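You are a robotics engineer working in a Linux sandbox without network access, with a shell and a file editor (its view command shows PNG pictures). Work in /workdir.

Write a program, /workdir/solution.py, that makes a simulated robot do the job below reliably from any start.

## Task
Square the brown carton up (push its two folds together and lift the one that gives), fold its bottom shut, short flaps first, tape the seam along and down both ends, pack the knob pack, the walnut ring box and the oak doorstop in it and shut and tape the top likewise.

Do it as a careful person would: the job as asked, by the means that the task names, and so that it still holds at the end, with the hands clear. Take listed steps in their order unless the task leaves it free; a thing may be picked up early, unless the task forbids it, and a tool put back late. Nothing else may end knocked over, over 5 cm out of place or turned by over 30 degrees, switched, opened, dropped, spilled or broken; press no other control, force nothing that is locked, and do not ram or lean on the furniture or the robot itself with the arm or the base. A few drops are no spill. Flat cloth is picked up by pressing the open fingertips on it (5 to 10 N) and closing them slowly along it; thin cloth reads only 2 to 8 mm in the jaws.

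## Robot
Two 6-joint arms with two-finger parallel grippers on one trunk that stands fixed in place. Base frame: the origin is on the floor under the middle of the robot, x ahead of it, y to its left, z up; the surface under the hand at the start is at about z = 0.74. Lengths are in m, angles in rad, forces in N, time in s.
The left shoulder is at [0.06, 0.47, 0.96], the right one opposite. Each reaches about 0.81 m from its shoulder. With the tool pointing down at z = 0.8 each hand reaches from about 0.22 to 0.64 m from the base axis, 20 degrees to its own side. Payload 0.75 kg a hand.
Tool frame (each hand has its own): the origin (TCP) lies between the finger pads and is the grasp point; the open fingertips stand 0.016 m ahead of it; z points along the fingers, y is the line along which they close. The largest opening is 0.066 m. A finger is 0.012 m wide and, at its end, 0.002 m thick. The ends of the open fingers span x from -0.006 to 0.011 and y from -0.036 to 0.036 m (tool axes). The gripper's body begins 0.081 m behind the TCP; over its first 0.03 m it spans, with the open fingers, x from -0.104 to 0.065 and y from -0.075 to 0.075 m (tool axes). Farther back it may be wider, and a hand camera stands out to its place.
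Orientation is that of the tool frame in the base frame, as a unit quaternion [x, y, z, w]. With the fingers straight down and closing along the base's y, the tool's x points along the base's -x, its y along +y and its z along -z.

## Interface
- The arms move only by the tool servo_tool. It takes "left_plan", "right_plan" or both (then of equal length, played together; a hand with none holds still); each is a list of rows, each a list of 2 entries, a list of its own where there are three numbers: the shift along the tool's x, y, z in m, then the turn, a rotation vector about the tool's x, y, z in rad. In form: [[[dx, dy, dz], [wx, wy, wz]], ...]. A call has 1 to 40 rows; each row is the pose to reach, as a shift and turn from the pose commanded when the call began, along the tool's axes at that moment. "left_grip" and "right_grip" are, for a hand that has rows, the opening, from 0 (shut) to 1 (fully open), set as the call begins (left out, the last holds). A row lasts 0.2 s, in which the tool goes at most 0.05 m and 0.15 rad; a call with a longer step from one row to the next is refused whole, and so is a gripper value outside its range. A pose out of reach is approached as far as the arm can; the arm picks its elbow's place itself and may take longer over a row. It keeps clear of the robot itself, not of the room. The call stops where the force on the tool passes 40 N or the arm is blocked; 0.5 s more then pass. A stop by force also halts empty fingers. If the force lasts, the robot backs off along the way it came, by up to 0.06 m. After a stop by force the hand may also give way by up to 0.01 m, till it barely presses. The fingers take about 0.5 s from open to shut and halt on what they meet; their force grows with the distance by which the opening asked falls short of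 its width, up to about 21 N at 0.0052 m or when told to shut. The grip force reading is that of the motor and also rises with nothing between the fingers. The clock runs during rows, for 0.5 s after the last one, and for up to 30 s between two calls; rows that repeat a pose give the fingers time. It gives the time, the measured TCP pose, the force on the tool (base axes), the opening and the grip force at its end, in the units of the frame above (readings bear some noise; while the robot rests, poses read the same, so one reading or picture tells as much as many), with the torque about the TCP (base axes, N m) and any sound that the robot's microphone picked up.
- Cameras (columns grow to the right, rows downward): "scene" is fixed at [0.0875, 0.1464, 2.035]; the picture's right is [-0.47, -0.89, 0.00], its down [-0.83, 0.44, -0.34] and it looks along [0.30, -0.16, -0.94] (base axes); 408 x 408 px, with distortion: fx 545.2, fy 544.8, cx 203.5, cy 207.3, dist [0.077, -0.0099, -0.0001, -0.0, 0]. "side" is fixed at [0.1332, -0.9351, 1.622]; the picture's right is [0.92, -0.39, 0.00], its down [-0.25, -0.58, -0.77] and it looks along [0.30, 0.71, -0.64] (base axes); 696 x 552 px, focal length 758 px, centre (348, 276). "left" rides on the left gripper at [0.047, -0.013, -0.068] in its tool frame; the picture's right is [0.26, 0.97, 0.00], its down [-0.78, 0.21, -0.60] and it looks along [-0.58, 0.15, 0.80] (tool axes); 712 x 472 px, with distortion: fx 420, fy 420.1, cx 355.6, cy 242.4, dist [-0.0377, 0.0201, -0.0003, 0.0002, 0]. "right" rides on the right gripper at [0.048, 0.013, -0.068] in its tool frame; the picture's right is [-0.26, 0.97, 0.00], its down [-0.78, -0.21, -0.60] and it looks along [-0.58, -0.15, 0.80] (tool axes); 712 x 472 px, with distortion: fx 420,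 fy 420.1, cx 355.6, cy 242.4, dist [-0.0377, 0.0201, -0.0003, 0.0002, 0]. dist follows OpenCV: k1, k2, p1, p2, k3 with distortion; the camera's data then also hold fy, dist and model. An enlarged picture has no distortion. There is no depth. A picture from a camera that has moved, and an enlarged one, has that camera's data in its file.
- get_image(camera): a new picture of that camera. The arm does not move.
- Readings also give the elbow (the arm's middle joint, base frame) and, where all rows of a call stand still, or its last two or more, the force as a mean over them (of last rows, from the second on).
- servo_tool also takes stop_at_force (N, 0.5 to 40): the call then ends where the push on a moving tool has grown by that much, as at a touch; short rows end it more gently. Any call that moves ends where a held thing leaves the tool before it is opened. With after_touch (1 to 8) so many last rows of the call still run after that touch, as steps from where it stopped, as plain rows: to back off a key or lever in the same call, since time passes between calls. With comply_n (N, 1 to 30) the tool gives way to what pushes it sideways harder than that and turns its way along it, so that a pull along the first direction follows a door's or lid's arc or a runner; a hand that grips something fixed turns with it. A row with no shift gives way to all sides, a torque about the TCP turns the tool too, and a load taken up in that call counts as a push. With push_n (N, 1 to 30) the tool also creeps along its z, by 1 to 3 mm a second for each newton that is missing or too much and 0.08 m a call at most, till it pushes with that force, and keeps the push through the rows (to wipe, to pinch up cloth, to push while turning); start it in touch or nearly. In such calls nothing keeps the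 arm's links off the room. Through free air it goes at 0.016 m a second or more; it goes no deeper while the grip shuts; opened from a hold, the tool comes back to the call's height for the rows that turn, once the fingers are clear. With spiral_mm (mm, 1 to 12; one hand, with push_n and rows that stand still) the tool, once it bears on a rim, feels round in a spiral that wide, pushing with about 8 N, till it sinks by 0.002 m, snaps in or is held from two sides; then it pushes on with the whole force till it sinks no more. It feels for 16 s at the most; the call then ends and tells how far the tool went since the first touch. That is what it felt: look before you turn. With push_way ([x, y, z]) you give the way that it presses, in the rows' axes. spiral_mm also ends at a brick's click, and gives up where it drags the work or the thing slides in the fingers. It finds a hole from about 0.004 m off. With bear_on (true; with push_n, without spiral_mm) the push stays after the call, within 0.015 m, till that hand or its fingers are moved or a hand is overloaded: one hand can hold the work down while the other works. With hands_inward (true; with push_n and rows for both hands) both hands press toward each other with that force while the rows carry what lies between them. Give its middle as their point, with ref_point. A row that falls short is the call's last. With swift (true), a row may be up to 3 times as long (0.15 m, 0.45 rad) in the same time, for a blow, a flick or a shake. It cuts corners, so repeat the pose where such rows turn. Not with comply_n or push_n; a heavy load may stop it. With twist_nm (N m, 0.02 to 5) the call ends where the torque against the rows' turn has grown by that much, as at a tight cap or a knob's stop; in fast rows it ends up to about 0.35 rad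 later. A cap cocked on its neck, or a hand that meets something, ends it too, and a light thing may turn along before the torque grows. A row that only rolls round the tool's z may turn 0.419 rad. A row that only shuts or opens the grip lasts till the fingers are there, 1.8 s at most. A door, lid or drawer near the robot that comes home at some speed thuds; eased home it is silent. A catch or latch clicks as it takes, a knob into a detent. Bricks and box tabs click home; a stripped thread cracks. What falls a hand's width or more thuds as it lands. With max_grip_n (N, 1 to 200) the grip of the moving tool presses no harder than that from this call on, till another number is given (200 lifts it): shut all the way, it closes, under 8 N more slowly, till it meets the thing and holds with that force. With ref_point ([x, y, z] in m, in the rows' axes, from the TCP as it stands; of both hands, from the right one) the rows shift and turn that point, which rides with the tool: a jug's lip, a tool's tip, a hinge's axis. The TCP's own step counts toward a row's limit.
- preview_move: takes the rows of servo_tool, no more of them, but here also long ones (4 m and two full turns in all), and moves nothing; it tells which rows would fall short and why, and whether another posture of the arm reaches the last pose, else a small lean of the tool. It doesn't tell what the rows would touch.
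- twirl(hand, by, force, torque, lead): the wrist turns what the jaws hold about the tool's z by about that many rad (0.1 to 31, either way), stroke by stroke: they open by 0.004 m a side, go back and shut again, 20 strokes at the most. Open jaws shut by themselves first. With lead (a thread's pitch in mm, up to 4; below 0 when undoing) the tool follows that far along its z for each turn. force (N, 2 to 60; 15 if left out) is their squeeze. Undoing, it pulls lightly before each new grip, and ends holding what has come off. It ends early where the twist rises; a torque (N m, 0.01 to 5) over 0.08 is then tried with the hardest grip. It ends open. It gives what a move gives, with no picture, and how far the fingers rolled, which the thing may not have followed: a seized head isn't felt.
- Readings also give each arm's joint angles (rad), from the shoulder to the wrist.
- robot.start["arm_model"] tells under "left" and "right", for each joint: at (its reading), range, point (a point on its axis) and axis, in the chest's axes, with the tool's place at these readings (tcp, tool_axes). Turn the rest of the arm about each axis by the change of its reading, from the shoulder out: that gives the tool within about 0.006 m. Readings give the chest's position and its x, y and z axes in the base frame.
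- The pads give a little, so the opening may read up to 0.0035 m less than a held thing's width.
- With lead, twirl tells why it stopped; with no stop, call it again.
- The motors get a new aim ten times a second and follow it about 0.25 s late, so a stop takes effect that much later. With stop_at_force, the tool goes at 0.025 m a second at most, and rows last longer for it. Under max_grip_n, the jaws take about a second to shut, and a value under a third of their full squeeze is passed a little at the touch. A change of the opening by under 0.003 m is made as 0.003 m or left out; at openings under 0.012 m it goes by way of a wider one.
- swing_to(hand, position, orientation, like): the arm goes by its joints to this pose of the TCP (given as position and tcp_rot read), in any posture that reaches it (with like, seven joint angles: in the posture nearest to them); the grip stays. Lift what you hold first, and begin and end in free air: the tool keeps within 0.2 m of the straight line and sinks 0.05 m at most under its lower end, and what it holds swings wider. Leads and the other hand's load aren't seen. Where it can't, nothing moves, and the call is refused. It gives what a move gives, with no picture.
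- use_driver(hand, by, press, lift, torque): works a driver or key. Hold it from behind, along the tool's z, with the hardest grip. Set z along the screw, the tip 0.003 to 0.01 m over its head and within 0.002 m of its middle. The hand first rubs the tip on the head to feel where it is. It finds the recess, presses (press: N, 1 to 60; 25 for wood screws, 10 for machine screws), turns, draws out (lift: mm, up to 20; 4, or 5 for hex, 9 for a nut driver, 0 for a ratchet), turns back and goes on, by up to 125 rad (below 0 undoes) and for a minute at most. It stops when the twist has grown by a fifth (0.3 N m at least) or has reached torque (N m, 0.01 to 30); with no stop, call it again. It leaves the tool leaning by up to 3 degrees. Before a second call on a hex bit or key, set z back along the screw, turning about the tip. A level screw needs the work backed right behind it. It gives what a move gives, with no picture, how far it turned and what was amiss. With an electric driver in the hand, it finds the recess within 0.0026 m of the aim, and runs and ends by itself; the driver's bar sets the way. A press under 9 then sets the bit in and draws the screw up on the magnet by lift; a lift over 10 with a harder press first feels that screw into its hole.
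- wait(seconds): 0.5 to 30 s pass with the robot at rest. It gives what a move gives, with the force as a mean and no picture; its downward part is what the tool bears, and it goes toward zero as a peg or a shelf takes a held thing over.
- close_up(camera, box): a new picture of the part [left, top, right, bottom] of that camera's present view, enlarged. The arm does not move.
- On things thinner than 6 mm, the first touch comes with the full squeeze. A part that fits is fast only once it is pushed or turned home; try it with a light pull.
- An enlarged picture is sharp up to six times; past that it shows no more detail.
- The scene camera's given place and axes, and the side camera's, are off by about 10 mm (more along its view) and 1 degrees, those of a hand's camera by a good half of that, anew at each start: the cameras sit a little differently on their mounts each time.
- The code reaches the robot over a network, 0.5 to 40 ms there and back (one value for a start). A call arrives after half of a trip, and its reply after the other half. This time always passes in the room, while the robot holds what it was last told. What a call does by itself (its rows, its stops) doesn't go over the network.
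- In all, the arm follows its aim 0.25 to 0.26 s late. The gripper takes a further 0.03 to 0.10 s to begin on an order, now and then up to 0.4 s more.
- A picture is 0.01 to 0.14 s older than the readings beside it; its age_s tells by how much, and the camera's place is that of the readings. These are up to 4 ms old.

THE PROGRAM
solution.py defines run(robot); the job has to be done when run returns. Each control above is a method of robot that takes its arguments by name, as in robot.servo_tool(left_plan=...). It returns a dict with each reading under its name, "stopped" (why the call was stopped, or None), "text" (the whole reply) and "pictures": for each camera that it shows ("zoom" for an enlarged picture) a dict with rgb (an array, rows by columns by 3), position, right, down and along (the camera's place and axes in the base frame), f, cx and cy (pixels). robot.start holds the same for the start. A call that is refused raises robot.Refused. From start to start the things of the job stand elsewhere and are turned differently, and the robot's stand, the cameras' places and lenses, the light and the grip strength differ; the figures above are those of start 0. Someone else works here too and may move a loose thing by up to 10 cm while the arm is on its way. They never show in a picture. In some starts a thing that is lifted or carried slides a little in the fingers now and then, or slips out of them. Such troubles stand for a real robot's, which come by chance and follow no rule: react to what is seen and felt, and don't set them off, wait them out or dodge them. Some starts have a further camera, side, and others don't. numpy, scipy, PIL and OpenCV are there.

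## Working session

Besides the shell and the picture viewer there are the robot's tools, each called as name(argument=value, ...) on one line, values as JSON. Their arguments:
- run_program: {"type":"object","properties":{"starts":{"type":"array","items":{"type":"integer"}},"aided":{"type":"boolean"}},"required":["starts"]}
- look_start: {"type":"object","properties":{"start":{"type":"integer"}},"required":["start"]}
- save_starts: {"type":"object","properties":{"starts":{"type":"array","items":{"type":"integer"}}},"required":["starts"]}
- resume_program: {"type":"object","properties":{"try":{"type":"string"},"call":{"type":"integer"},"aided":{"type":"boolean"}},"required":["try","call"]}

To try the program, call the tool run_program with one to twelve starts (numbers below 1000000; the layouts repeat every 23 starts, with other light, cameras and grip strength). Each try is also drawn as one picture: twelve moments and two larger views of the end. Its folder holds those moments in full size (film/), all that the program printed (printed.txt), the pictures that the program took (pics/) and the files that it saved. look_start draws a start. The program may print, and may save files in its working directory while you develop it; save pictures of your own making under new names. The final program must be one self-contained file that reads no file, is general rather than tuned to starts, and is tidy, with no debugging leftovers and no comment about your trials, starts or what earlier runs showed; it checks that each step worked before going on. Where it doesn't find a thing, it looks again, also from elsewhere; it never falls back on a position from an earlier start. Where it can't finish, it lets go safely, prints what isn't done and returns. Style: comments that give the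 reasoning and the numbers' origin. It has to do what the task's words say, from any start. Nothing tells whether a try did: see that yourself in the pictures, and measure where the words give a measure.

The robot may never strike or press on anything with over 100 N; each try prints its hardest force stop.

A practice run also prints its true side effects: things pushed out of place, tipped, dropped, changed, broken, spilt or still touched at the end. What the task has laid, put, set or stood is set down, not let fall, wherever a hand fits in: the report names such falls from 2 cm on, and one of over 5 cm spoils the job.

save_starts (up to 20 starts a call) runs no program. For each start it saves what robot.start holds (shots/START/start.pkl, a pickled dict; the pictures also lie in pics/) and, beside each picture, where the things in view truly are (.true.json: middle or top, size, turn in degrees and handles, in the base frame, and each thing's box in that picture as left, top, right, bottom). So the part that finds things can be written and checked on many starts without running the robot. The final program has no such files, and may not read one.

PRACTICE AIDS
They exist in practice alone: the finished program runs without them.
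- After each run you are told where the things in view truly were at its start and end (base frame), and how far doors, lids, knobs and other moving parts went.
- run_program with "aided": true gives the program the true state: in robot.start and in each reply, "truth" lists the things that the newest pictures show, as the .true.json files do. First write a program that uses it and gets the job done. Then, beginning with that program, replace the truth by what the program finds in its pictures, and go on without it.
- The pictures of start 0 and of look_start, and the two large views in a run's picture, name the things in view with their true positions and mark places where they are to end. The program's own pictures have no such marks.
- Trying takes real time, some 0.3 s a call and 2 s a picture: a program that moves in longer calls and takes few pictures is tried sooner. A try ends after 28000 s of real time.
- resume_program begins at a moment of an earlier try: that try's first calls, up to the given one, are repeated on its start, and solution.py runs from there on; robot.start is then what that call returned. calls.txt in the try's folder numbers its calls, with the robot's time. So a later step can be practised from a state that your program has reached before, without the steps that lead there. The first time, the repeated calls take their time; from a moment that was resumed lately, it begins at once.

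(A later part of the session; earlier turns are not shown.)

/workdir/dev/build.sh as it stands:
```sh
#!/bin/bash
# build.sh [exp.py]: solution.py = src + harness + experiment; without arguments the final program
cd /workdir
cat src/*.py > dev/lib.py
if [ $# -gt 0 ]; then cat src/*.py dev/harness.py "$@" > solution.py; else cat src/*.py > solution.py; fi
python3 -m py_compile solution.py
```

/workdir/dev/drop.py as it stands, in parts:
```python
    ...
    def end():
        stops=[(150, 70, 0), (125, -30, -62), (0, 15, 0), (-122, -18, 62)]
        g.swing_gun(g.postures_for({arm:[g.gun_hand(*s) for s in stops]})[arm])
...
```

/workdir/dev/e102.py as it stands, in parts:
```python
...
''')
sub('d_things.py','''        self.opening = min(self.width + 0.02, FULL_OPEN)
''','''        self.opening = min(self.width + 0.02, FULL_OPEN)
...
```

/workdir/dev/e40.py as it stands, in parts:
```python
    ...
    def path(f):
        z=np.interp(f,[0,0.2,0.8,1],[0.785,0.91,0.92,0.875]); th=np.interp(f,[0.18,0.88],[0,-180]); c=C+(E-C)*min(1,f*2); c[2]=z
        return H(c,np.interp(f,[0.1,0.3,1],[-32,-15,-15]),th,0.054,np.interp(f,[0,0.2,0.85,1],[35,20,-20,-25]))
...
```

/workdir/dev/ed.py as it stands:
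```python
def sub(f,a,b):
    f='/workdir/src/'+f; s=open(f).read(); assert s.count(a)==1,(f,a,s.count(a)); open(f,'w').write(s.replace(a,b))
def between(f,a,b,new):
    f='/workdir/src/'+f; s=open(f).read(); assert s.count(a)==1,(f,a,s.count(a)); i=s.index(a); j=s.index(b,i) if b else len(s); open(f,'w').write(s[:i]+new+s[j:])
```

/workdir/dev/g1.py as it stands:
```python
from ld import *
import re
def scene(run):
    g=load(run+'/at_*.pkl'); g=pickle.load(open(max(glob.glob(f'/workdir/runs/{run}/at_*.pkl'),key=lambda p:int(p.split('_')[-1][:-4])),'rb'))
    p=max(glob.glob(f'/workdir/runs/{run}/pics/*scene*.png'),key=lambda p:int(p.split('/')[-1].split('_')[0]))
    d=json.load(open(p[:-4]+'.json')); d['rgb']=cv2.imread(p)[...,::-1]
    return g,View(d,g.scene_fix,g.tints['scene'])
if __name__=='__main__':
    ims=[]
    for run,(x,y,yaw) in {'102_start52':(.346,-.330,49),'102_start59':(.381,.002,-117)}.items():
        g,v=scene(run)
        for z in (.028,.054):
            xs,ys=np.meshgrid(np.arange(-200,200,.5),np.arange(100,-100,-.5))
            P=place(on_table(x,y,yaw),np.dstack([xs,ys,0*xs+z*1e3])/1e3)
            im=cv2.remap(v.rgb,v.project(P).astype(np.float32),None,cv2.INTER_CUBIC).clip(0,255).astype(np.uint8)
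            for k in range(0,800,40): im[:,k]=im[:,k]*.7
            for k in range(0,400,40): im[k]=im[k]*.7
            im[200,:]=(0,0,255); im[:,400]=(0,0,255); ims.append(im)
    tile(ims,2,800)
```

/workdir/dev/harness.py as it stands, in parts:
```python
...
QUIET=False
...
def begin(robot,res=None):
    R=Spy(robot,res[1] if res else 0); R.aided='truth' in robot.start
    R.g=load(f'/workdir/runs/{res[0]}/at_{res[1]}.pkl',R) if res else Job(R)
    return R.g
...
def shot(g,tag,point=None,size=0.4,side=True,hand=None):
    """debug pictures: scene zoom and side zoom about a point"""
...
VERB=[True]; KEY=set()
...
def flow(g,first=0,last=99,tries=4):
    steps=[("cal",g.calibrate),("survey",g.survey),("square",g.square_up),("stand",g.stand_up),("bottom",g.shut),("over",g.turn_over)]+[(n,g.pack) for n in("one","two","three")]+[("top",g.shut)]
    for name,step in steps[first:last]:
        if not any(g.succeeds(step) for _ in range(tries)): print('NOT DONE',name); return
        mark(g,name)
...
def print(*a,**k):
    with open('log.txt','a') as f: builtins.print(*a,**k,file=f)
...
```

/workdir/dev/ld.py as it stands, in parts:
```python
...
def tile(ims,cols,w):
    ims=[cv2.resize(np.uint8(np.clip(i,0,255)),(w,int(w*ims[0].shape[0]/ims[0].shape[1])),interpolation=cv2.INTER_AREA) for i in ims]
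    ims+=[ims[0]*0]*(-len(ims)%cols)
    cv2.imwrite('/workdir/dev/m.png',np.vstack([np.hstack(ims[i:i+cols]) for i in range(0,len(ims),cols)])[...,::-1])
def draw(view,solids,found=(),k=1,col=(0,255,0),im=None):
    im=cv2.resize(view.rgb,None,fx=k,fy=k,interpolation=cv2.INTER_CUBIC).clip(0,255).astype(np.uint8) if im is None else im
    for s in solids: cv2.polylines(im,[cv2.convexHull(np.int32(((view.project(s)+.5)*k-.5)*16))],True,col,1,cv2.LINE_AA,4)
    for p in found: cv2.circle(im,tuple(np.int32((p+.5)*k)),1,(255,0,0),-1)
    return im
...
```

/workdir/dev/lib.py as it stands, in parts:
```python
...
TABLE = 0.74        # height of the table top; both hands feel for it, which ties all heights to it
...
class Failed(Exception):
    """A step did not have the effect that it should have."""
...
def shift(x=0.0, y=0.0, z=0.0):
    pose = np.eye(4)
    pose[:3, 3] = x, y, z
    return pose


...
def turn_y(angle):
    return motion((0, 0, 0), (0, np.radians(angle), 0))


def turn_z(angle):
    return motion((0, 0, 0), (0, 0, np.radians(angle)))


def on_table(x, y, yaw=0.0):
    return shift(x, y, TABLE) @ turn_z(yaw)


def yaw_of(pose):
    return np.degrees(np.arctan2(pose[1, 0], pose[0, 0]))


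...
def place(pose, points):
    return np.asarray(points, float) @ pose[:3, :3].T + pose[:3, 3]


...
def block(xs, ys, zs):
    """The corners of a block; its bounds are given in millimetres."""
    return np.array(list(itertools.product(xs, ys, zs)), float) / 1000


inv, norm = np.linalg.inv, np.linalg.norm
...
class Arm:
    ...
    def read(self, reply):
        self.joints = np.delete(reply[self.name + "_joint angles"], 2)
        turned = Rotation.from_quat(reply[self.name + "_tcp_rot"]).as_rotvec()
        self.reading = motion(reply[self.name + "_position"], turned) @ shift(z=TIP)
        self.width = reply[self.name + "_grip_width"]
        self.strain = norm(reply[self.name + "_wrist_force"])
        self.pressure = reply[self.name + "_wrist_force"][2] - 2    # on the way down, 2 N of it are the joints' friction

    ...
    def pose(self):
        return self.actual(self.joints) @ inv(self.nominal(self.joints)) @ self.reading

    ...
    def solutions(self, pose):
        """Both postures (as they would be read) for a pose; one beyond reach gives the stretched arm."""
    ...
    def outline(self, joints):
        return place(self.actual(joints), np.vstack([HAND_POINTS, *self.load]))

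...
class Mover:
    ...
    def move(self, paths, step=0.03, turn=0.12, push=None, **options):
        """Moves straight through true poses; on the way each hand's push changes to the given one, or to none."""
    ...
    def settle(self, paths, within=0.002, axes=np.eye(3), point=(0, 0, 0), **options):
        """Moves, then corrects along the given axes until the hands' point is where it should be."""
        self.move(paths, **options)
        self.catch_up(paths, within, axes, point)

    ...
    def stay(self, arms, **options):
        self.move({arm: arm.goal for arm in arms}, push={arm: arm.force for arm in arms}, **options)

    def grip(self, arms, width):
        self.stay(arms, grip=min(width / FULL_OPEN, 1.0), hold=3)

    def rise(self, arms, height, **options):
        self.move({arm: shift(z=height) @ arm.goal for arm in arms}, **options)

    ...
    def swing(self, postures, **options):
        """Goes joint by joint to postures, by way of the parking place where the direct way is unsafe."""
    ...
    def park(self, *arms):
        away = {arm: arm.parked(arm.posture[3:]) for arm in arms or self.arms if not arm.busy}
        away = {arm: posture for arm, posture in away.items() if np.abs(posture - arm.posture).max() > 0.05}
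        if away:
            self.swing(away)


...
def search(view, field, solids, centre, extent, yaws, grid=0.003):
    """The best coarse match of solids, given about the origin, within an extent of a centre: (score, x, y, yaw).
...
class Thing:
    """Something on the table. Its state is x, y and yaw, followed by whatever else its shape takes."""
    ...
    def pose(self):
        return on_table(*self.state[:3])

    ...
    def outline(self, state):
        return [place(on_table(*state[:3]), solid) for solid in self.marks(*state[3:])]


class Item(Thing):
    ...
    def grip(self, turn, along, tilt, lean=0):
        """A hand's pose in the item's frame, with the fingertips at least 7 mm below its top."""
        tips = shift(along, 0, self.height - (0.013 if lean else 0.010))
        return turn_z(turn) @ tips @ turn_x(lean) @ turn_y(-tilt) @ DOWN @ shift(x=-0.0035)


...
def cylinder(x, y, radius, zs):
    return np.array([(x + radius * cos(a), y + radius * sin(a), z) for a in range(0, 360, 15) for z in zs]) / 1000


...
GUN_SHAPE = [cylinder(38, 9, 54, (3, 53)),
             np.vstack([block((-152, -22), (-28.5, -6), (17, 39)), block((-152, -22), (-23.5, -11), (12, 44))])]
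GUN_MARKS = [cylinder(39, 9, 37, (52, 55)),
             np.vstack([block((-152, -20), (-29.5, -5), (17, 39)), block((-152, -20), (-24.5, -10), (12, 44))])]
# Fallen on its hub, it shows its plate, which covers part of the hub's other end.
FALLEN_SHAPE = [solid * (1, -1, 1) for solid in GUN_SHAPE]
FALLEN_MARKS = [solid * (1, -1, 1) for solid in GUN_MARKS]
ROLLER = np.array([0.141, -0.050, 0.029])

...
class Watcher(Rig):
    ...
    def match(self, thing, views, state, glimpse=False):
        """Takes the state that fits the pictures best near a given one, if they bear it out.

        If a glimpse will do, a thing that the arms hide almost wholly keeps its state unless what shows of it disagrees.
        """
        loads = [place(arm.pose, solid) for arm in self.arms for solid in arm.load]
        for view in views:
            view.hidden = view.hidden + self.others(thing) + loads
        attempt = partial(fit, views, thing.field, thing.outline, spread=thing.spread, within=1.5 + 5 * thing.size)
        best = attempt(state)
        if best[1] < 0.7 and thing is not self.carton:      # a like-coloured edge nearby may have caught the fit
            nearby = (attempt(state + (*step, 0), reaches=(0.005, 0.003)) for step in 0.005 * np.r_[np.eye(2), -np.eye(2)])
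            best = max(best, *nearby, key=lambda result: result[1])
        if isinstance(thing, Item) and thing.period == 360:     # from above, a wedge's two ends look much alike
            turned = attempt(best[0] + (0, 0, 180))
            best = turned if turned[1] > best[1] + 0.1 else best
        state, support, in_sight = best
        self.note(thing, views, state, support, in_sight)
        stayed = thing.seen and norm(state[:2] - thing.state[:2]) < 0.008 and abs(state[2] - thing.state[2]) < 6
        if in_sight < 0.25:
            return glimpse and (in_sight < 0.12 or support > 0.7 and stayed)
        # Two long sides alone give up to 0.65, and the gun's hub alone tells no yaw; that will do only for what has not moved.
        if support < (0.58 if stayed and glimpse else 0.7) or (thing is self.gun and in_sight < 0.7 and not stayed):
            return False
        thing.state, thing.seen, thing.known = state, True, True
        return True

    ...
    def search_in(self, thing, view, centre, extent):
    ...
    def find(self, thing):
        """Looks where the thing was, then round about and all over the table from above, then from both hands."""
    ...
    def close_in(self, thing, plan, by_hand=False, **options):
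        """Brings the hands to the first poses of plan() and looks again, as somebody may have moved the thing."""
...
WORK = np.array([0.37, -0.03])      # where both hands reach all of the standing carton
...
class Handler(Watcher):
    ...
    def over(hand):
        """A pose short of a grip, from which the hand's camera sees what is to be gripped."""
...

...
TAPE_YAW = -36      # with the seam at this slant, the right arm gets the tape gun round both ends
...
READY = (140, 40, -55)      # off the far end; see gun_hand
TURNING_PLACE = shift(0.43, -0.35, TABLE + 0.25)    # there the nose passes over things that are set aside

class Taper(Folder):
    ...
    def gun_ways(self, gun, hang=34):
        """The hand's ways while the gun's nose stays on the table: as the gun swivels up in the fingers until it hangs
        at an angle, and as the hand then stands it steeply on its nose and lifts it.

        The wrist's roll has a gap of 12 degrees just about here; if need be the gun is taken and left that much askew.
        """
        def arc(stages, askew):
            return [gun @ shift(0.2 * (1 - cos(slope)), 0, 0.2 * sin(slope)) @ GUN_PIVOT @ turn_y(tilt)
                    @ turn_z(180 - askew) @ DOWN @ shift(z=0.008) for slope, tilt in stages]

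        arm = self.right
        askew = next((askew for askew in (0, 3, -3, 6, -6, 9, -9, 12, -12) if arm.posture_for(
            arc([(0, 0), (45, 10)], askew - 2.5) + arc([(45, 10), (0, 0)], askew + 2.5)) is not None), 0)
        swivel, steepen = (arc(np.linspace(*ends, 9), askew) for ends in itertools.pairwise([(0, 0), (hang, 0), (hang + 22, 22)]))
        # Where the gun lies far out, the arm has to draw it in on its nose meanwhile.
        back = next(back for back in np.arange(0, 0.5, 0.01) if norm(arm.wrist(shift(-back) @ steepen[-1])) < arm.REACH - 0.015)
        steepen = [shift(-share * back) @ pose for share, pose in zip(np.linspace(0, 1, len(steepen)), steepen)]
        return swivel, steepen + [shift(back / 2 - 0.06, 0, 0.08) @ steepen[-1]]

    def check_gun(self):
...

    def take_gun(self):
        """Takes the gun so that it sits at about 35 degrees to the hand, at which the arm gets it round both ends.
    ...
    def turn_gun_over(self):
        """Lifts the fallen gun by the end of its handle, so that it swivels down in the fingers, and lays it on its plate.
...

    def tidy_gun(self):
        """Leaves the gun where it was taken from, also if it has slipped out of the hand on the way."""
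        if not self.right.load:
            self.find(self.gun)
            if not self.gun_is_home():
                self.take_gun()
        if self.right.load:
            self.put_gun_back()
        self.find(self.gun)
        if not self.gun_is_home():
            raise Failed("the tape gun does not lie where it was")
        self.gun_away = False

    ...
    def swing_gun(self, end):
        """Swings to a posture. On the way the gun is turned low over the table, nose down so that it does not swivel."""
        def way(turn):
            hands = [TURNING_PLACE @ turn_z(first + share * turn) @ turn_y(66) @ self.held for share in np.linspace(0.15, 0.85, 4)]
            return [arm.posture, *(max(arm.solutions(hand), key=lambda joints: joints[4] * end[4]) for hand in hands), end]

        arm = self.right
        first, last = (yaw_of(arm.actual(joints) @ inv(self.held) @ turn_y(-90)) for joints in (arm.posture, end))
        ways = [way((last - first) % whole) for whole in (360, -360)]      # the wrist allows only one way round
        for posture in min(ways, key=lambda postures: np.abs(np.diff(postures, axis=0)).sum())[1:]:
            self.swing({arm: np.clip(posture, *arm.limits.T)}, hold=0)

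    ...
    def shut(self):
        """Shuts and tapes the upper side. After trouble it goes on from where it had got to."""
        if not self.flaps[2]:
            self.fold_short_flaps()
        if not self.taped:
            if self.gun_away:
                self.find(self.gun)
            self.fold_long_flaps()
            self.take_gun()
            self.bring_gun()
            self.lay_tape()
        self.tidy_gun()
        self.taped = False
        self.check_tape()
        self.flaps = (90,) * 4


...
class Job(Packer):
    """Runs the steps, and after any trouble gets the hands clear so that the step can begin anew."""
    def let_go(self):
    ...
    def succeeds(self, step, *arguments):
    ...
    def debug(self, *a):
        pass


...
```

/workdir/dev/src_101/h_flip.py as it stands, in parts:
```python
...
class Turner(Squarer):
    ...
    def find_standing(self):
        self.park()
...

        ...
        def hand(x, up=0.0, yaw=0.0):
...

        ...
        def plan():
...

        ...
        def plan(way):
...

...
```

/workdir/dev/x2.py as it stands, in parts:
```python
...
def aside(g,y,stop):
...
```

View /workdir/dev/m.png

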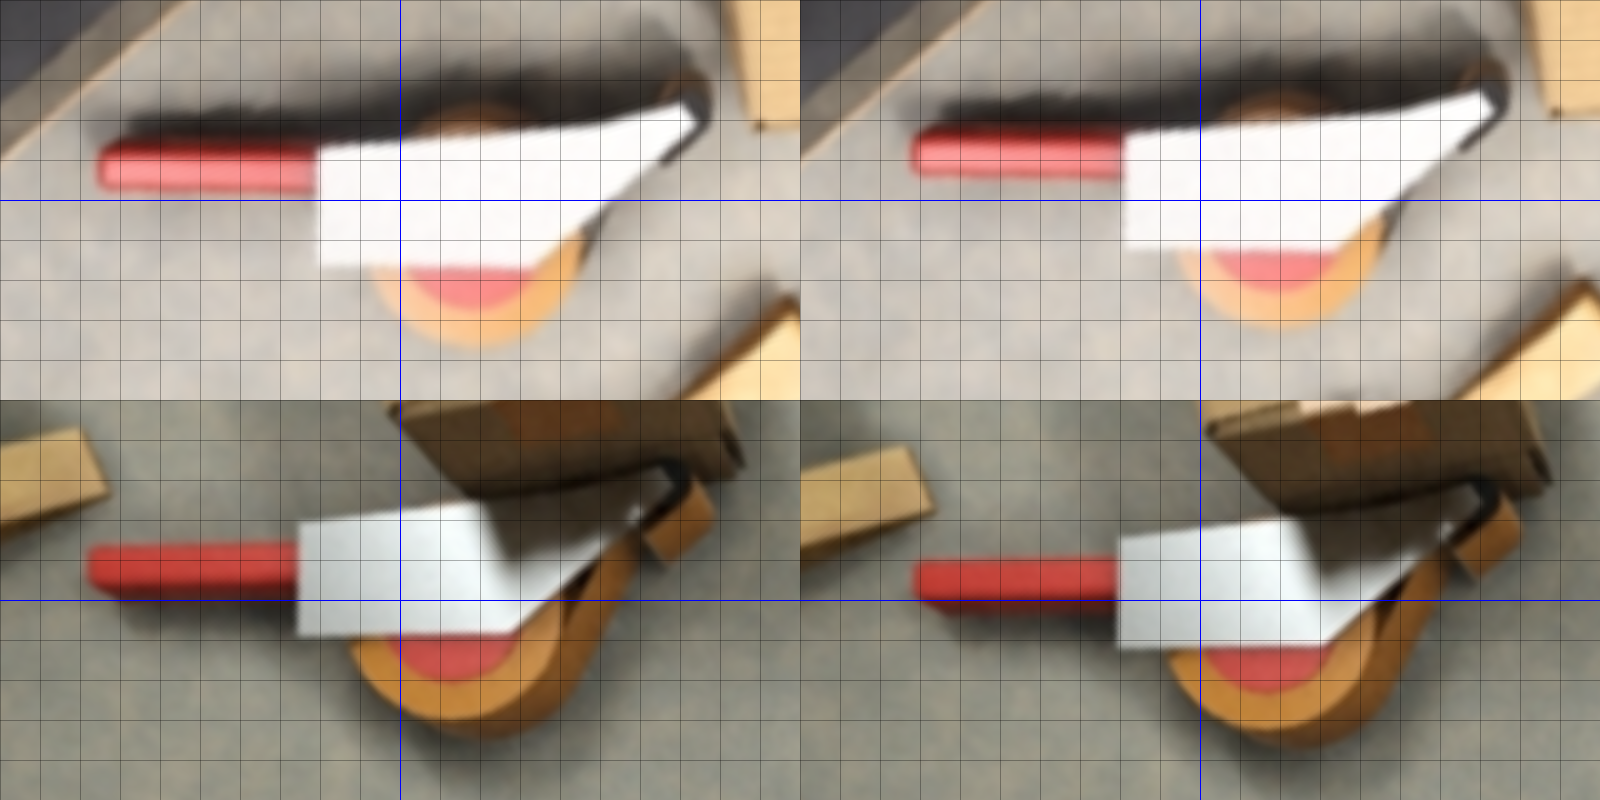

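```bash
cd /workdir/dev; cat > ed_a.py <<'E'
from ed import *
between('d_things','# Fallen on its hub','ROLLER = np','''# Fallen on its hub, it shows its plate, which leaves in sight only the handle and a segment of the hub's other end.
FALLEN_SHAPE = [solid * (1, -1, 1) for solid in GUN_SHAPE]
FALLEN_MARKS = [np.minimum(cylinder(37, -9, 37, (53,)), (1, -0.024, 1)), np.minimum(GUN_MARKS[1] * (1, -1, 1), (-0.042, 1, 1))]
''')
sub('e_look','(thing is self.gun and in_sight','(thing.field is crimson and in_sight')
sub('j_tape','''TURNING_PLACE = shift(0.43, -0.35, TABLE + 0.25)    # there the nose passes over things that are set aside''',
'''# The gun is turned with its nose just above things that are set aside. It hangs too steeply to swivel, and with
# its weight over the roller: should it slip, it falls back on its plate instead of rolling away.
TURNING_PLACE, TURNING_HANG = shift(0.43, -0.35, TABLE + 0.215), turn_y(60) @ turn_z(20)''')
sub('j_tape','''        """Swings to a posture. On the way the gun is turned low over the table, nose down so that it does not swivel."""''','''        """Swings to a posture by way of the turning place."""''')
sub('j_tape','''turn_z(first + share * turn) @ turn_y(66) @ self.held for share''','''turn_z(first + share * turn) @ TURNING_HANG @ self.held
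                     for share''')
between('j_tape','''        arm = self.right
        self.close_in(self.fallen_gun''','''    def tidy_gun''','''        def lay_down():
            self.settle({arm: path[0]}, 0.008, step=0.02)
            self.debug("hung")
            self.move({arm: path[1:4]}, step=0.02, turn=0.1)
            self.debug("rocked")
            self.settle({arm: path[4:]}, 0.005, step=0.02)
            self.grip([arm], 0.05)
            arm.load = []
            self.rise([arm], 0.16)
            self.park(arm)

        arm = self.right
        self.close_in(self.fallen_gun, plan, by_hand=True, grip=0.75)
        _, grip, *path = plan()[arm]
        self.settle({arm: shift(z=0.05) @ grip})
        self.settle({arm: grip}, step=0.012)
        self.grip([arm], 0)
        self.check_gun()
        self.fallen_gun.seen, arm.load, arm.put_back = False, [block((-60, 60), (-60, 60), (0, 260))], lay_down
        lay_down()

    def find_gun(self):
        """Finds the gun after it has been in the hand. If it has slipped out, it may have hit the carton and fallen over."""
        self.find_standing()
        try:
            self.find(self.gun)
        except Failed:
            self.find(self.fallen_gun)
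            self.turn_gun_over()
            self.find(self.gun)

''')
sub('j_tape','''        if not self.right.load:
            self.find(self.gun)
''','''        if not self.right.load:
            self.find_gun()
''')
sub('j_tape','''            if self.gun_away:
                self.find(self.gun)
''','''            if self.gun_away:
                self.find_gun()
''')
E
cat ed.py; PYTHONPATH=. python3 ed_a.py; cd ..; dev/build.sh; cat src/h_flip.py; cd dev; cat > g2.py <<'E'
from g1 import *
ims=[]
for run in ('102_start52','102_start59','102_start54','102_start57','102_start45','102_start58'):
    g,v=scene(run); w=Job.__new__(Job); w.__dict__.update(g.__dict__); w.carton.seen=False
    for it in w.items: it.seen=False
    w.right.load=[]; w.gun.seen=False
    w.fallen_gun=Thing("tape gun", FALLEN_SHAPE, 360, (0.43, -0.38, 0.0), field=crimson, marks=FALLEN_MARKS)
    w.note=lambda t,vs,st,su,ins:(print(run,st,'%.2f %.2f'%(su,ins)),ims.append(draw(v,t.outline(st))))
    for t in (w.gun,w.fallen_gun):
        st=w.search_in(t,v,(0.44,-0.2),(0.22,0.42)); w.match(t,[v],st); t.seen=False
tile(ims,6,300)
E
python3 g2.py
```

```text
def sub(f,a,b):
    f='/workdir/src/'+f; s=open(f).read(); assert s.count(a)==1,(f,a,s.count(a)); open(f,'w').write(s.replace(a,b))
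def between(f,a,b,new):
    f='/workdir/src/'+f; s=open(f).read(); assert s.count(a)==1,(f,a,s.count(a)); i=s.index(a); j=s.index(b,i) if b else len(s); open(f,'w').write(s[:i]+new+s[j:])


# ---------------------------------------------------------------------------- standing and turning

# The long flaps' creases over the table: bottom up the carton stands on its top flaps, upright on its shut bottom.
RIM_BOTTOM_UP, RIM_UPRIGHT = FLAP + WALL, WALL + 0.004


class Turner(Squarer):
    """Stands the tube up, turns it on the table and turns it over."""

    def expect(self, pose, rim, short=0.0, long=0.0):
        """Takes it that the carton now stands at a pose, with its upper flaps at these angles."""
        self.rim, self.flaps = rim, (short, short, long, long)
        self.carton = Thing("carton", partial(standing_shape, rim), 180, (*pose[:2, 3], yaw_of(pose), 0, *self.flaps),
                            [3, 5, 5, 8, 8])
        self.carton.seen = self.carton.known = True

    def find_standing(self):
        self.park()
        self.carton.state[4:] = self.flaps
        self.find(self.carton)

    def tube(self):
        """The middle of the lying tube, with x toward its top."""
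        return self.carton.facing(-90) @ shift(HALF_WIDTH * cos(self.carton.state[3]), 0, 0.068) @ turn_z(90)

    def push_out(self):
        """Pushes the tube away by the edge of its upper flap, with two fingers, which also lines it up."""
        def hand(x, up=0.0, yaw=0.0):
            return shift(*place(self.tube(), (x - 0.121, 0, 0.051 + up))) @ turn_z(yaw) @ DOWN

        self.find(self.carton)
        if self.tube()[0, 3] > TUBE_X - 0.008 and abs(yaw_of(self.tube())) < 12:
            return
        arm = self.left if self.tube()[1, 3] > 0 else self.right
        self.close_in(self.carton, lambda: {arm: [hand(-0.025, 0.09), hand(-0.02)]}, grip=1.0)
        self.settle({arm: hand(-0.02, yaw=yaw_of(self.tube()))}, within=0.004)
        end = shift(max(TUBE_X - self.tube()[0, 3], 0.015)) @ hand(0)
        self.settle({arm: [hand(0, yaw=yaw_of(self.tube())), end]}, within=0.004, step=0.012)
        self.move({arm: [shift(-0.02) @ end, shift(-0.03, 0, 0.08) @ end]})
        self.carton.state[0] += end[0, 3] - hand(0)[0, 3]
        self.park()
        self.find(self.carton)
        if self.tube()[0, 3] < TUBE_X - 0.012:
            raise Failed("the tube lies too near the robot's stand")

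    def flap_pinches(self, tube, back=0.0, splay=0.0):
        """The hands on the two short bottom flaps, which they may bend out a little to stay within reach.

        They slope by 28 degrees: less would meet the robot's stand at first, more would be out of reach in the end.
        """
        return {arm: tube @ shift(-WALL / 2, arm.side * 0.096) @ turn_z(-arm.side * splay)
                @ shift(-0.024 - back, 0, -0.0035) @ turn_y(-62) @ DOWN for arm in self.arms}

    def stand_up(self):
        """Takes the lying tube by its short bottom flaps and stands it on its top flaps."""
        def carried(angle, lift=0.025):
            """The tube on its way, with its lowest edge `lift` over the table."""
            pose = blend(self.tube(), on_table(*WORK), angle / 90)
            pose[2, 3] = TABLE + 0.114 * sin(angle) + 0.068 * cos(angle) + lift
            return pose @ turn_y(angle)

        def plan():
            self.push_out()
            poses = [self.flap_pinches(shift(z=z) @ self.tube(), 0.06) for z in (0.11, 0.03)]
            return together(poses + [self.flap_pinches(carried(a), splay=a / 6) for a in (0, 30, 60, 90)])

        self.close_in(self.carton, plan, grip=0.6)
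        self.settle(self.flap_pinches(shift(z=0.025) @ self.tube(), 0.055), within=0.003)
        self.settle(self.flap_pinches(self.tube()), step=0.015, within=0.004)
        self.grip(self.arms, 0)
        if not all(0.0005 < arm.width < 0.008 for arm in self.arms):
            raise Failed("the flaps are not between the fingers")
        self.debug("pinched")
        self.move(together([self.flap_pinches(carried(a), splay=a / 6) for a in range(0, 91, 5)]))
        self.debug("carried")
        self.learn(self.arms)
        self.move(together([self.flap_pinches(carried(90, -0.002), splay=splay) for splay in (15, 0)]), step=0.006)
        self.grip(self.arms, 0.033)
        self.move({arm: shift(0, arm.side * 0.005, 0.06) @ arm.goal @ turn_y(-28) for arm in self.arms})
        self.expect(on_table(*WORK, -90), RIM_BOTTOM_UP)
        self.find_standing()

    def in_place(self, target, slack, lengthwise=1.0):
        off = inv(target) @ self.carton.facing(yaw_of(target))
        return np.hypot(off[0, 3] / lengthwise, off[1, 3]) < 0.008 * slack and abs(yaw_of(off)) < 4 * slack

    def turn_path(self, target):
        start = self.carton.facing((self.carton.state[2] + 135) % 180 - 135)
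        return [start] + interpolate({0: start}, {0: [target]}, 0.015, 0.08)[0]

    def swept(self, target):
        return [place(pose, self.carton.shape(0)[0]) for pose in self.turn_path(target)[1:]]

    def turn_by_flap(self, target, slack=1.0):
        """Pinches a long flap and slides the carton to a pose; with the right hand and upright, where that reaches."""
        def pinches(way, up=0.0):
            (_, side, tilt), path = way, self.turn_path(target)
            lean = self.carton.state[7 if side * cos(yaw_of(path[0]) - self.carton.state[2]) < 0 else 6]
            return [pose @ shift(0, side * (HALF_WIDTH - 0.03 * sin(lean)), self.rim + 0.028 + up) @ turn_y(tilt) @ DOWN
                    for pose in path]

        def plan(way):
            return {way[0]: [pinches(way, 0.075)[0], *pinches(way), pinches(way, 0.075)[-1]]}

        free = [arm for arm in (self.right, self.left) if not arm.load]
        ways = [(arm, side, tilt) for tilt in (0, -20, 20) for side in (-1, 1) for arm in free]
        for _ in range(4):
            self.find_standing()
            if self.in_place(target, slack):
                return
            if len(free) == 2:
                self.make_room(self.swept(target))
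            arm, *_ = way = self.in_reach(plan, ways)
            self.close_in(self.carton, partial(plan, way), grip=0.6)
            self.settle({arm: pinches(way, 0.05)[0]}, within=0.003)
            self.settle({arm: pinches(way)[0]}, step=0.015, within=0.003)
            self.grip([arm], 0)
            self.settle({arm: pinches(way)}, step=0.015, turn=0.08, within=0.003)
            self.grip([arm], 0.033)
            self.rise([arm], 0.075)
            self.carton.state[:3] = *target[:2, 3], yaw_of(target)
            slack = max(slack, 1.5)
        raise Failed("the carton does not turn")

    def turn_by_walls(self, target):
        """Slides the carton between the open left hand and the shut right one: three points that fix its yaw.

        The right hand keeps coming from the right, since its wrist would go straight if it turned along.
        The left one reaches farther if it tilts along its wall and both take the carton nearer to its end.
        """
        def hands(pose, tilt, gap=0.0, up=0.0):
            left, right = (pose @ shift(-0.001 * tilt, arm.side * (0.075 + gap), self.rim - 0.032 + up) for arm in self.arms)
            return {self.left: left @ turn_y(-tilt) @ self.left.leaning(40, 90),
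                    self.right: shift(*right[:3, 3]) @ turn_z(10) @ self.right.leaning(40, 90)}

        def plan(tilt):
            path = self.turn_path(target)
            return together([hands(path[0], tilt, 0.02, 0.09)] + [hands(pose, tilt) for pose in path])

        for slack in (1.0, 1.5, 1.5, 2.0):
            self.find_standing()
            if self.in_place(target, slack, lengthwise=2.0):     # the fingers slip along the walls
                return
            self.make_room(self.swept(target))
            tilt = self.in_reach(plan, (0, 10, 20, 30, 40))
            self.close_in(self.carton, partial(plan, tilt), grip={self.left: 1.0, self.right: 0.0})
            path = self.turn_path(target)
            self.settle(hands(path[0], tilt, 0.016), within=0.003)
            self.move(hands(path[0], tilt, -0.009), step=0.008)
            self.move(together([hands(pose, tilt, -0.009) for pose in path]), step=0.01)
            self.move(together([hands(path[-1], tilt, 0.02), hands(path[-1], tilt, 0.05, 0.11)]))
            self.carton.state[:3] = *target[:2, 3], yaw_of(target)
        raise Failed("the carton does not turn")

    def turn_over(self):
        """Clamps the carton between the ends of both hands' pads, near its centre of mass, and rolls the wrists."""
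        def hands(height, angle=0.0, gap=0.0):
            middle = self.carton.facing(0) @ shift(z=height) @ turn_y(90 - angle)
            return {arm: middle @ shift(0, arm.side * (0.069 + gap)) @ arm.leaning(90, -90) @ shift(x=-0.0035)
                    for arm in self.arms}

        def rolled(angle):
            return hands(0.014 + 0.099 * sin(angle) + max(0.088 * cos(angle), -0.074 * cos(angle)), angle, -0.015)

        def plan():
            self.turn_by_walls(on_table(*WORK))
            self.make_room(STANDING_ROOM)
            return together([hands(0.21, gap=0.045), hands(0.088)] + [rolled(a) for a in range(0, 181, 30)])

        self.close_in(self.carton, plan, grip=0.35)
        self.settle(hands(0.12, gap=0.022), within=0.004)
        self.settle(hands(0.090, gap=0.012))
        self.move(hands(0.090, gap=-0.015), step=0.006)
        self.debug("clamped")
        self.move(together([rolled(angle) for angle in range(0, 181, 5)]), step=0.015, turn=0.1)
        self.debug("rolled")
        self.move(hands(0.076, 180, -0.015), step=0.005)
        self.move(together([hands(0.085, 180, 0.03), hands(0.24, 180, 0.1)]), step=0.015)
        self.expect(self.carton.facing(0), RIM_UPRIGHT)
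        self.find_standing()
102_start52 [ 0.32  -0.303 50.016] 0.48 1.00
102_start52 [ 0.345 -0.331 48.6  ] 0.56 1.00
102_start59 [ 0.455  0.155 63.994] 0.39 1.00
102_start59 [   0.383    0.008 -115.859] 0.54 1.00
102_start54 [  0.523  -0.389 124.803] 0.74 1.00
102_start54 [  0.519  -0.393 142.445] 0.56 1.00
102_start57 [  0.531  -0.424 110.866] 0.89 1.00
102_start57 [  0.526  -0.427 127.881] 0.55 1.00
102_start45 [  0.601  -0.295 -79.981] 0.26 1.00
102_start45 [  0.601  -0.297 -42.156] 0.21 1.00
102_start58 [  0.433   0.146 170.212] 0.24 1.00
102_start58 [ 0.361  0.116 38.048] 0.16 1.00Traceback (most recent call last):
  File "/workdir/dev/ed_a.py", line 2, in <module>
    between('d_things','# Fallen on its hub','ROLLER = np','''# Fallen on its hub, it shows its plate, which leaves in sight only the handle and a segment of the hub's other end.
    ~~~~~~~^^^^^^^^^^^^^^^^^^^^^^^^^^^^^^^^^^^^^^^^^^^^^^^^^^^^^^^^^^^^^^^^^^^^^^^^^^^^^^^^^^^^^^^^^^^^^^^^^^^^^^^^^^^^^^^^^^^^^^^^^^^^^^^^^^^^^^^^^^^^^^^^^^^^^^^^^^^^^^^^^^^^^^^
    FALLEN_SHAPE = [solid * (1, -1, 1) for solid in GUN_SHAPE]
    ^^^^^^^^^^^^^^^^^^^^^^^^^^^^^^^^^^^^^^^^^^^^^^^^^^^^^^^^^^
    FALLEN_MARKS = [np.minimum(cylinder(37, -9, 37, (53,)), (1, -0.024, 1)), np.minimum(GUN_MARKS[1] * (1, -1, 1), (-0.042, 1, 1))]
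    ^^^^^^^^^^^^^^^^^^^^^^^^^^^^^^^^^^^^^^^^^^^^^^^^^^^^^^^^^^^^^^^^^^^^^^^^^^^^^^^^^^^^^^^^^^^^^^^^^^^^^^^^^^^^^^^^^^^^^^^^^^^^^^^
    ''')
    ^^^^
  File "/workdir/dev/ed.py", line 4, in between
    f='/workdir/src/'+f; s=open(f).read(); assert s.count(a)==1,(f,a,s.count(a)); i=s.index(a); j=s.index(b,i) if b else len(s); open(f,'w').write(s[:i]+new+s[j:])
                           ~~~~^^^
FileNotFoundError: [Errno 2] No such file or directory: '/workdir/src/d_things'
```

```bash
cd /workdir/dev; sed -i "s#f='/workdir/src/'+f;#f='/workdir/src/'+f.removesuffix('.py')+'.py';#" ed.py; PYTHONPATH=. python3 ed_a.py; cd ..; dev/build.sh; cd dev; python3 g2.py; cat t5.py; (OMP_NUM_THREADS=1 timeout 500 python3 t5.py 0 | cut -c1-200 | tail -25)
```

```text
102_start52 [ 0.32  -0.303 50.016] 0.48 1.00
102_start52 [ 0.346 -0.33  48.4  ] 0.91 1.00
102_start59 [ 0.455  0.155 63.994] 0.39 1.00
102_start59 [   0.383    0.005 -115.07 ] 0.77 1.00
102_start54 [  0.523  -0.389 124.803] 0.74 1.00
102_start54 [  0.547  -0.367 126.343] 0.41 1.00
102_start57 [  0.531  -0.424 110.866] 0.89 1.00
102_start57 [  0.596  -0.602 -71.364] 0.55 1.00
102_start45 [  0.601  -0.295 -79.981] 0.26 1.00
102_start45 [  0.62   -0.457 -86.349] 0.28 1.00
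102_start58 [  0.433   0.146 170.212] 0.24 1.00
102_start58 [   0.323    0.163 -175.072] 0.27 1.00
from dry import *
pl=Dry.play
S=[]
def spy(s,postures,**k):
    w=where()
    if 'swing_gun' in w and s.right in postures and s.right.load:
        for q in postures[s.right]:
            G=s.right.actual(q)@inv(s.held); S.append((np.degrees(np.arccos(G[2,2])),s.right.outline(q)[:,2].min(),s.right.outline(q)[:,0].max(),*G[:3,3],*q[3:]))
    pl(s,postures,**k)
Dry.play=spy
def one(n):
  for rim in (RIM_BOTTOM_UP,RIM_UPRIGHT):
    S.clear()
    g=setup(n,int(sys.argv[1])); g.items=[]; g.expect(on_table(*WORK-.008,TAPE_YAW),rim,85,65); g.moved=None; g.misses=n%3
    try: g.shut()
    except Failed as e: print(n,'FAIL',[f.name for f in traceback.extract_tb(e.__traceback__)][2:],e); continue
    A=np.array(S)
    if rim==RIM_BOTTOM_UP or {k for k in g.hits if k[0]!='stand'}: print(n,len(A),'slope',A[:,0].min().round(),'low',A[:,1].min().round(3),'far',A[:,2].max().round(3),'x',A[:,3].min().round(2),'y',A[:,4].min().round(2),'z',np.median(A[:,5]).round(2),'q5',A[:,7].min().round(1),{k:round(v*1e3) for k,v in g.hits.items() if k[0]!='stand' or 'swing' in k[1]},flush=True)
from multiprocessing import Pool
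Pool(2).map(one,range(23),1)
0 92 slope 57.0 low 0.816 far 0.595 x 0.37 y -0.45 z 0.95 q5 0.9 {}
1 93 slope 57.0 low 0.816 far 0.596 x 0.37 y -0.44 z 0.95 q5 0.9 {}
2 92 slope 57.0 low 0.816 far 0.595 x 0.37 y -0.39 z 0.95 q5 0.9 {}
3 81 slope 56.0 low 0.817 far 0.59 x 0.37 y -0.42 z 0.96 q5 0.9 {}
4 90 slope 57.0 low 0.816 far 0.595 x 0.37 y -0.45 z 0.95 q5 0.8 {}
5 94 slope 56.0 low 0.816 far 0.597 x 0.37 y -0.4 z 0.96 q5 0.8 {}
6 89 slope 57.0 low 0.816 far 0.596 x 0.37 y -0.53 z 0.96 q5 0.8 {}
7 94 slope 57.0 low 0.816 far 0.597 x 0.37 y -0.43 z 0.96 q5 0.9 {}
8 93 slope 57.0 low 0.816 far 0.597 x 0.37 y -0.5 z 0.96 q5 0.8 {}
9 90 slope 57.0 low 0.816 far 0.603 x 0.37 y -0.53 z 0.96 q5 0.7 {}
10 92 slope 57.0 low 0.816 far 0.597 x 0.37 y -0.49 z 0.96 q5 0.9 {}
11 91 slope 55.0 low 0.816 far 0.601 x 0.37 y -0.45 z 0.96 q5 0.8 {}
12 91 slope 57.0 low 0.816 far 0.597 x 0.37 y -0.49 z 0.95 q5 0.8 {}
13 93 slope 57.0 low 0.816 far 0.597 x 0.37 y -0.45 z 0.95 q5 0.9 {}
14 91 slope 52.0 low 0.816 far 0.625 x 0.37 y -0.43 z 0.96 q5 0.6 {}
15 92 slope 57.0 low 0.816 far 0.593 x 0.37 y -0.43 z 0.96 q5 0.8 {}
16 88 slope 53.0 low 0.816 far 0.607 x 0.37 y -0.54 z 0.95 q5 0.7 {}
17 92 slope 57.0 low 0.816 far 0.598 x 0.37 y -0.48 z 0.95 q5 0.8 {}
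18 80 slope 57.0 low 0.816 far 0.59 x 0.37 y -0.37 z 0.96 q5 0.9 {}
19 94 slope 57.0 low 0.816 far 0.598 x 0.37 y -0.41 z 0.96 q5 0.9 {}
20 91 slope 57.0 low 0.816 far 0.597 x 0.37 y -0.5 z 0.95 q5 0.9 {}
21 89 slope 53.0 low 0.816 far 0.605 x 0.37 y -0.52 z 0.96 q5 0.8 {}
22 94 slope 57.0 low 0.816 far 0.596 x 0.37 y -0.41 z 0.96 q5 0.9 {}
```

```bash
cd /workdir; python3 - <<'E'
import glob,re
n=0
for f in sorted(glob.glob('runs/09[0-9]_*/trace.txt')+glob.glob('runs/10*/trace.txt')):
    L=open(f).read().splitlines(); prev={}; n+=1
    for i,l in enumerate(L):
        for m in re.finditer(r' ([lr]) \[[^\]]*\] c\[[^\]]*\] F\[[^\]]*\] w(\d+)',l):
            w=int(m[2]); p=prev.get(m[1])
            if p and 33<=p<=56 and w<12 and re.search(r'pick|pack|set_down|swing<approach|close_in',l) and not 'grip<' in l:
                tr=[x for k in L[i:i+8] for x in re.findall(r'\[(?:pack|box|doorstop).*?t\d+\]',k)]
                ctx=[x.split()[2] for x in L[i-4:i]]
                if any('hold' in c or 'pick' in c or 'pack' in c or 'set_down' in c for c in ctx[-3:]) and not any('park' in c for c in ctx[-2:]): print(f.split('/')[1],l[:52],p,tr[-2:])
            prev[m[1]]=w
print(n)
E
```

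```text
090_start6 105 servo swing<approach r [566 -463 848] c[5 4 9] F 53 ['[box [554 -441 759] -146 t0]']
092_start10 197 servo pick<set_aside r [321 32 828] c[-12 6 -56] 37 []
092_start10 236 servo pick<set_aside r [419 39 828] c[18 12 -71] 48 ['[pack [423 47 763] -162 t8]']
092_start6 99 servo pick<set_aside r [348 2 825] c[25 37 -48] F 53 ['[box [338 33 759] 128 t0]']
092_start6 164 servo swing<approach r [331 44 838] c[-5 2 9] F[ 54 ['[box [340 51 759] 144 t0]']
093_start10 632 servo swing<approach l [589 140 956] c[-222 -134 53 ['[box [650 142 761] -32 t3]']
094_start22 153 servo pick<set_aside r [366 44 819] c[6 4 25] F[ 37 ['[doorstop [361 77 761] -85 t4]']
095_start20 495 servo pick<set_aside l [488 181 825] c[5 -1 17]  37 ['[doorstop [472 165 757] 129 t0]']
095_start24 574 servo pick<pack r [588 -355 811] c[4 12 33] F[0  53 []
095_start24 593 servo pick<pack r [579 -348 823] c[1 3 9] F[0 1  53 ['[box [592 -344 759] -58 t0]']
096_start23 584 servo pick<pack l [574 188 828] c[5 0 25] F[3 -2 53 ['[box [584 184 759] -129 t0]']
096_start40 186 servo pick<set_aside r [596 -158 826] c[5 2 25]  52 []
099_start28 503 servo pick<set_aside l [592 196 814] c[7 -6 40]  48 ['[pack [597 200 756] -167 t0]']
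099_start32 185 servo pick<set_aside r [396 27 829] c[7 4 25] F[ 53 ['[box [383 69 759] -73 t0]']
100_start49 125 servo pick<set_aside l [499 48 811] c[3 -6 29] F 48 ['[pack [492 55 756] -11 t0]']
100_start49 170 servo swing<approach l [568 136 820] c[2 1 11] F 48 ['[pack [553 134 756] -25 t0]']
100_start51 130 servo pick<set_aside r [431 69 800] c[1 9 27] F[ 37 ['[doorstop [409 62 757] 50 t0]']
101_start52 666 servo pick<pack r [557 -477 831] c[4 -1 16] F[0  53 []
101_start60 535 servo pick<set_aside l [481 225 817] c[-5 -3 21] 37 []
112
```

```bash
cd /workdir/dev; cat > ed_b.py <<'E'
from ed import *
between('k_pack','''        if arm.width < item.width - 0.007:''',None,'''        slipped = arm.width < item.width - 0.007
        self.grip([arm], item.width + 0.01)
        arm.load, arm.busy = [], False
        self.move({arm: path[-2::-1]}, step=0.015)
        self.debug("packed")
        self.park(arm)
        if slipped and self.succeeds(self.find, item):      # if it is not on the table, it has fallen into the carton
            raise Failed(f"the {item.name} has fallen beside the carton")
        self.items.remove(item)
''')
E
PYTHONPATH=. python3 ed_b.py; cat > drop.py <<'E'
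def gun_truth(g,tag):
    R=g.robot; u=R.T['red tape gun']
    print(R.n,tag,'GUN',np.int32(np.array(u['centre'])*1e3),'yaw',u['yaw'],'tilt',u.get('tilt'),'age',R.n-u['n']); return u
_d5=Job.debug
def _dbg5(s,*a):
    if isinstance(a[0],str) and a[0] in('hung','rocked'): gun_truth(s,a[0]); shot(s,a[0],s.right.pose[:3,3]-(0,0,.1),0.5)
    else: _d5(s,*a)
Job.debug=_dbg5
_tg=Job.turn_gun_over
def _dtg(s): _tg(s); gun_truth(s,'turned')
Job.turn_gun_over=_dtg
@guarded
def run(robot):
    global QUIET; QUIET=True; VERB[0]=False
    g=begin(robot); R=g.robot; flow(g,0,4); arm=g.right; g.gun_home=g.gun.pose
    g.succeeds(g.turn_by_flap,on_table(*WORK-0.008,TAPE_YAW))
    seed=int(R.start['left_position'][0]*1e4)
    def turning(share,hang=TURNING_HANG):
        first=yaw_of(arm.pose@inv(g.held)@turn_y(-90))
        for sh in np.linspace(.15,share,3):
            hand=TURNING_PLACE@turn_z(first+sh*150)@hang@g.held
            g.swing({arm:np.clip(max(arm.solutions(hand),key=lambda j:j[4]),*arm.limits.T)},hold=0)
    F=turn_y(108)@turn_z(20)
    kinds=[('B.3',lambda:turning(.3)),('F.3',lambda:turning(.3,F)),('B.6',lambda:turning(.6)),('F.6',lambda:turning(.6,F)),('B.85',lambda:turning(.85)),('F.85',lambda:turning(.85,F))]
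    for i in range(6):
        tag,go=kinds[(i+seed)%6]
        def drop():
            g.find(g.gun); g.take_gun(); go(); gun_truth(g,'before '+tag)
            g.stay([arm],grip=0.6,hold=5); arm.load=[]; gun_truth(g,'after '+tag); g.let_go()
        if not g.succeeds(drop): continue
        shot(g,'dropped',(.43,-.35,.77),0.7,side=False)
        if not any(g.succeeds(g.tidy_gun) for _ in range(2)): print('LOST'); return
        gun_truth(g,'tidied')
E
cd ..; dev/build.sh dev/drop.py
```

```text
(no output)
```

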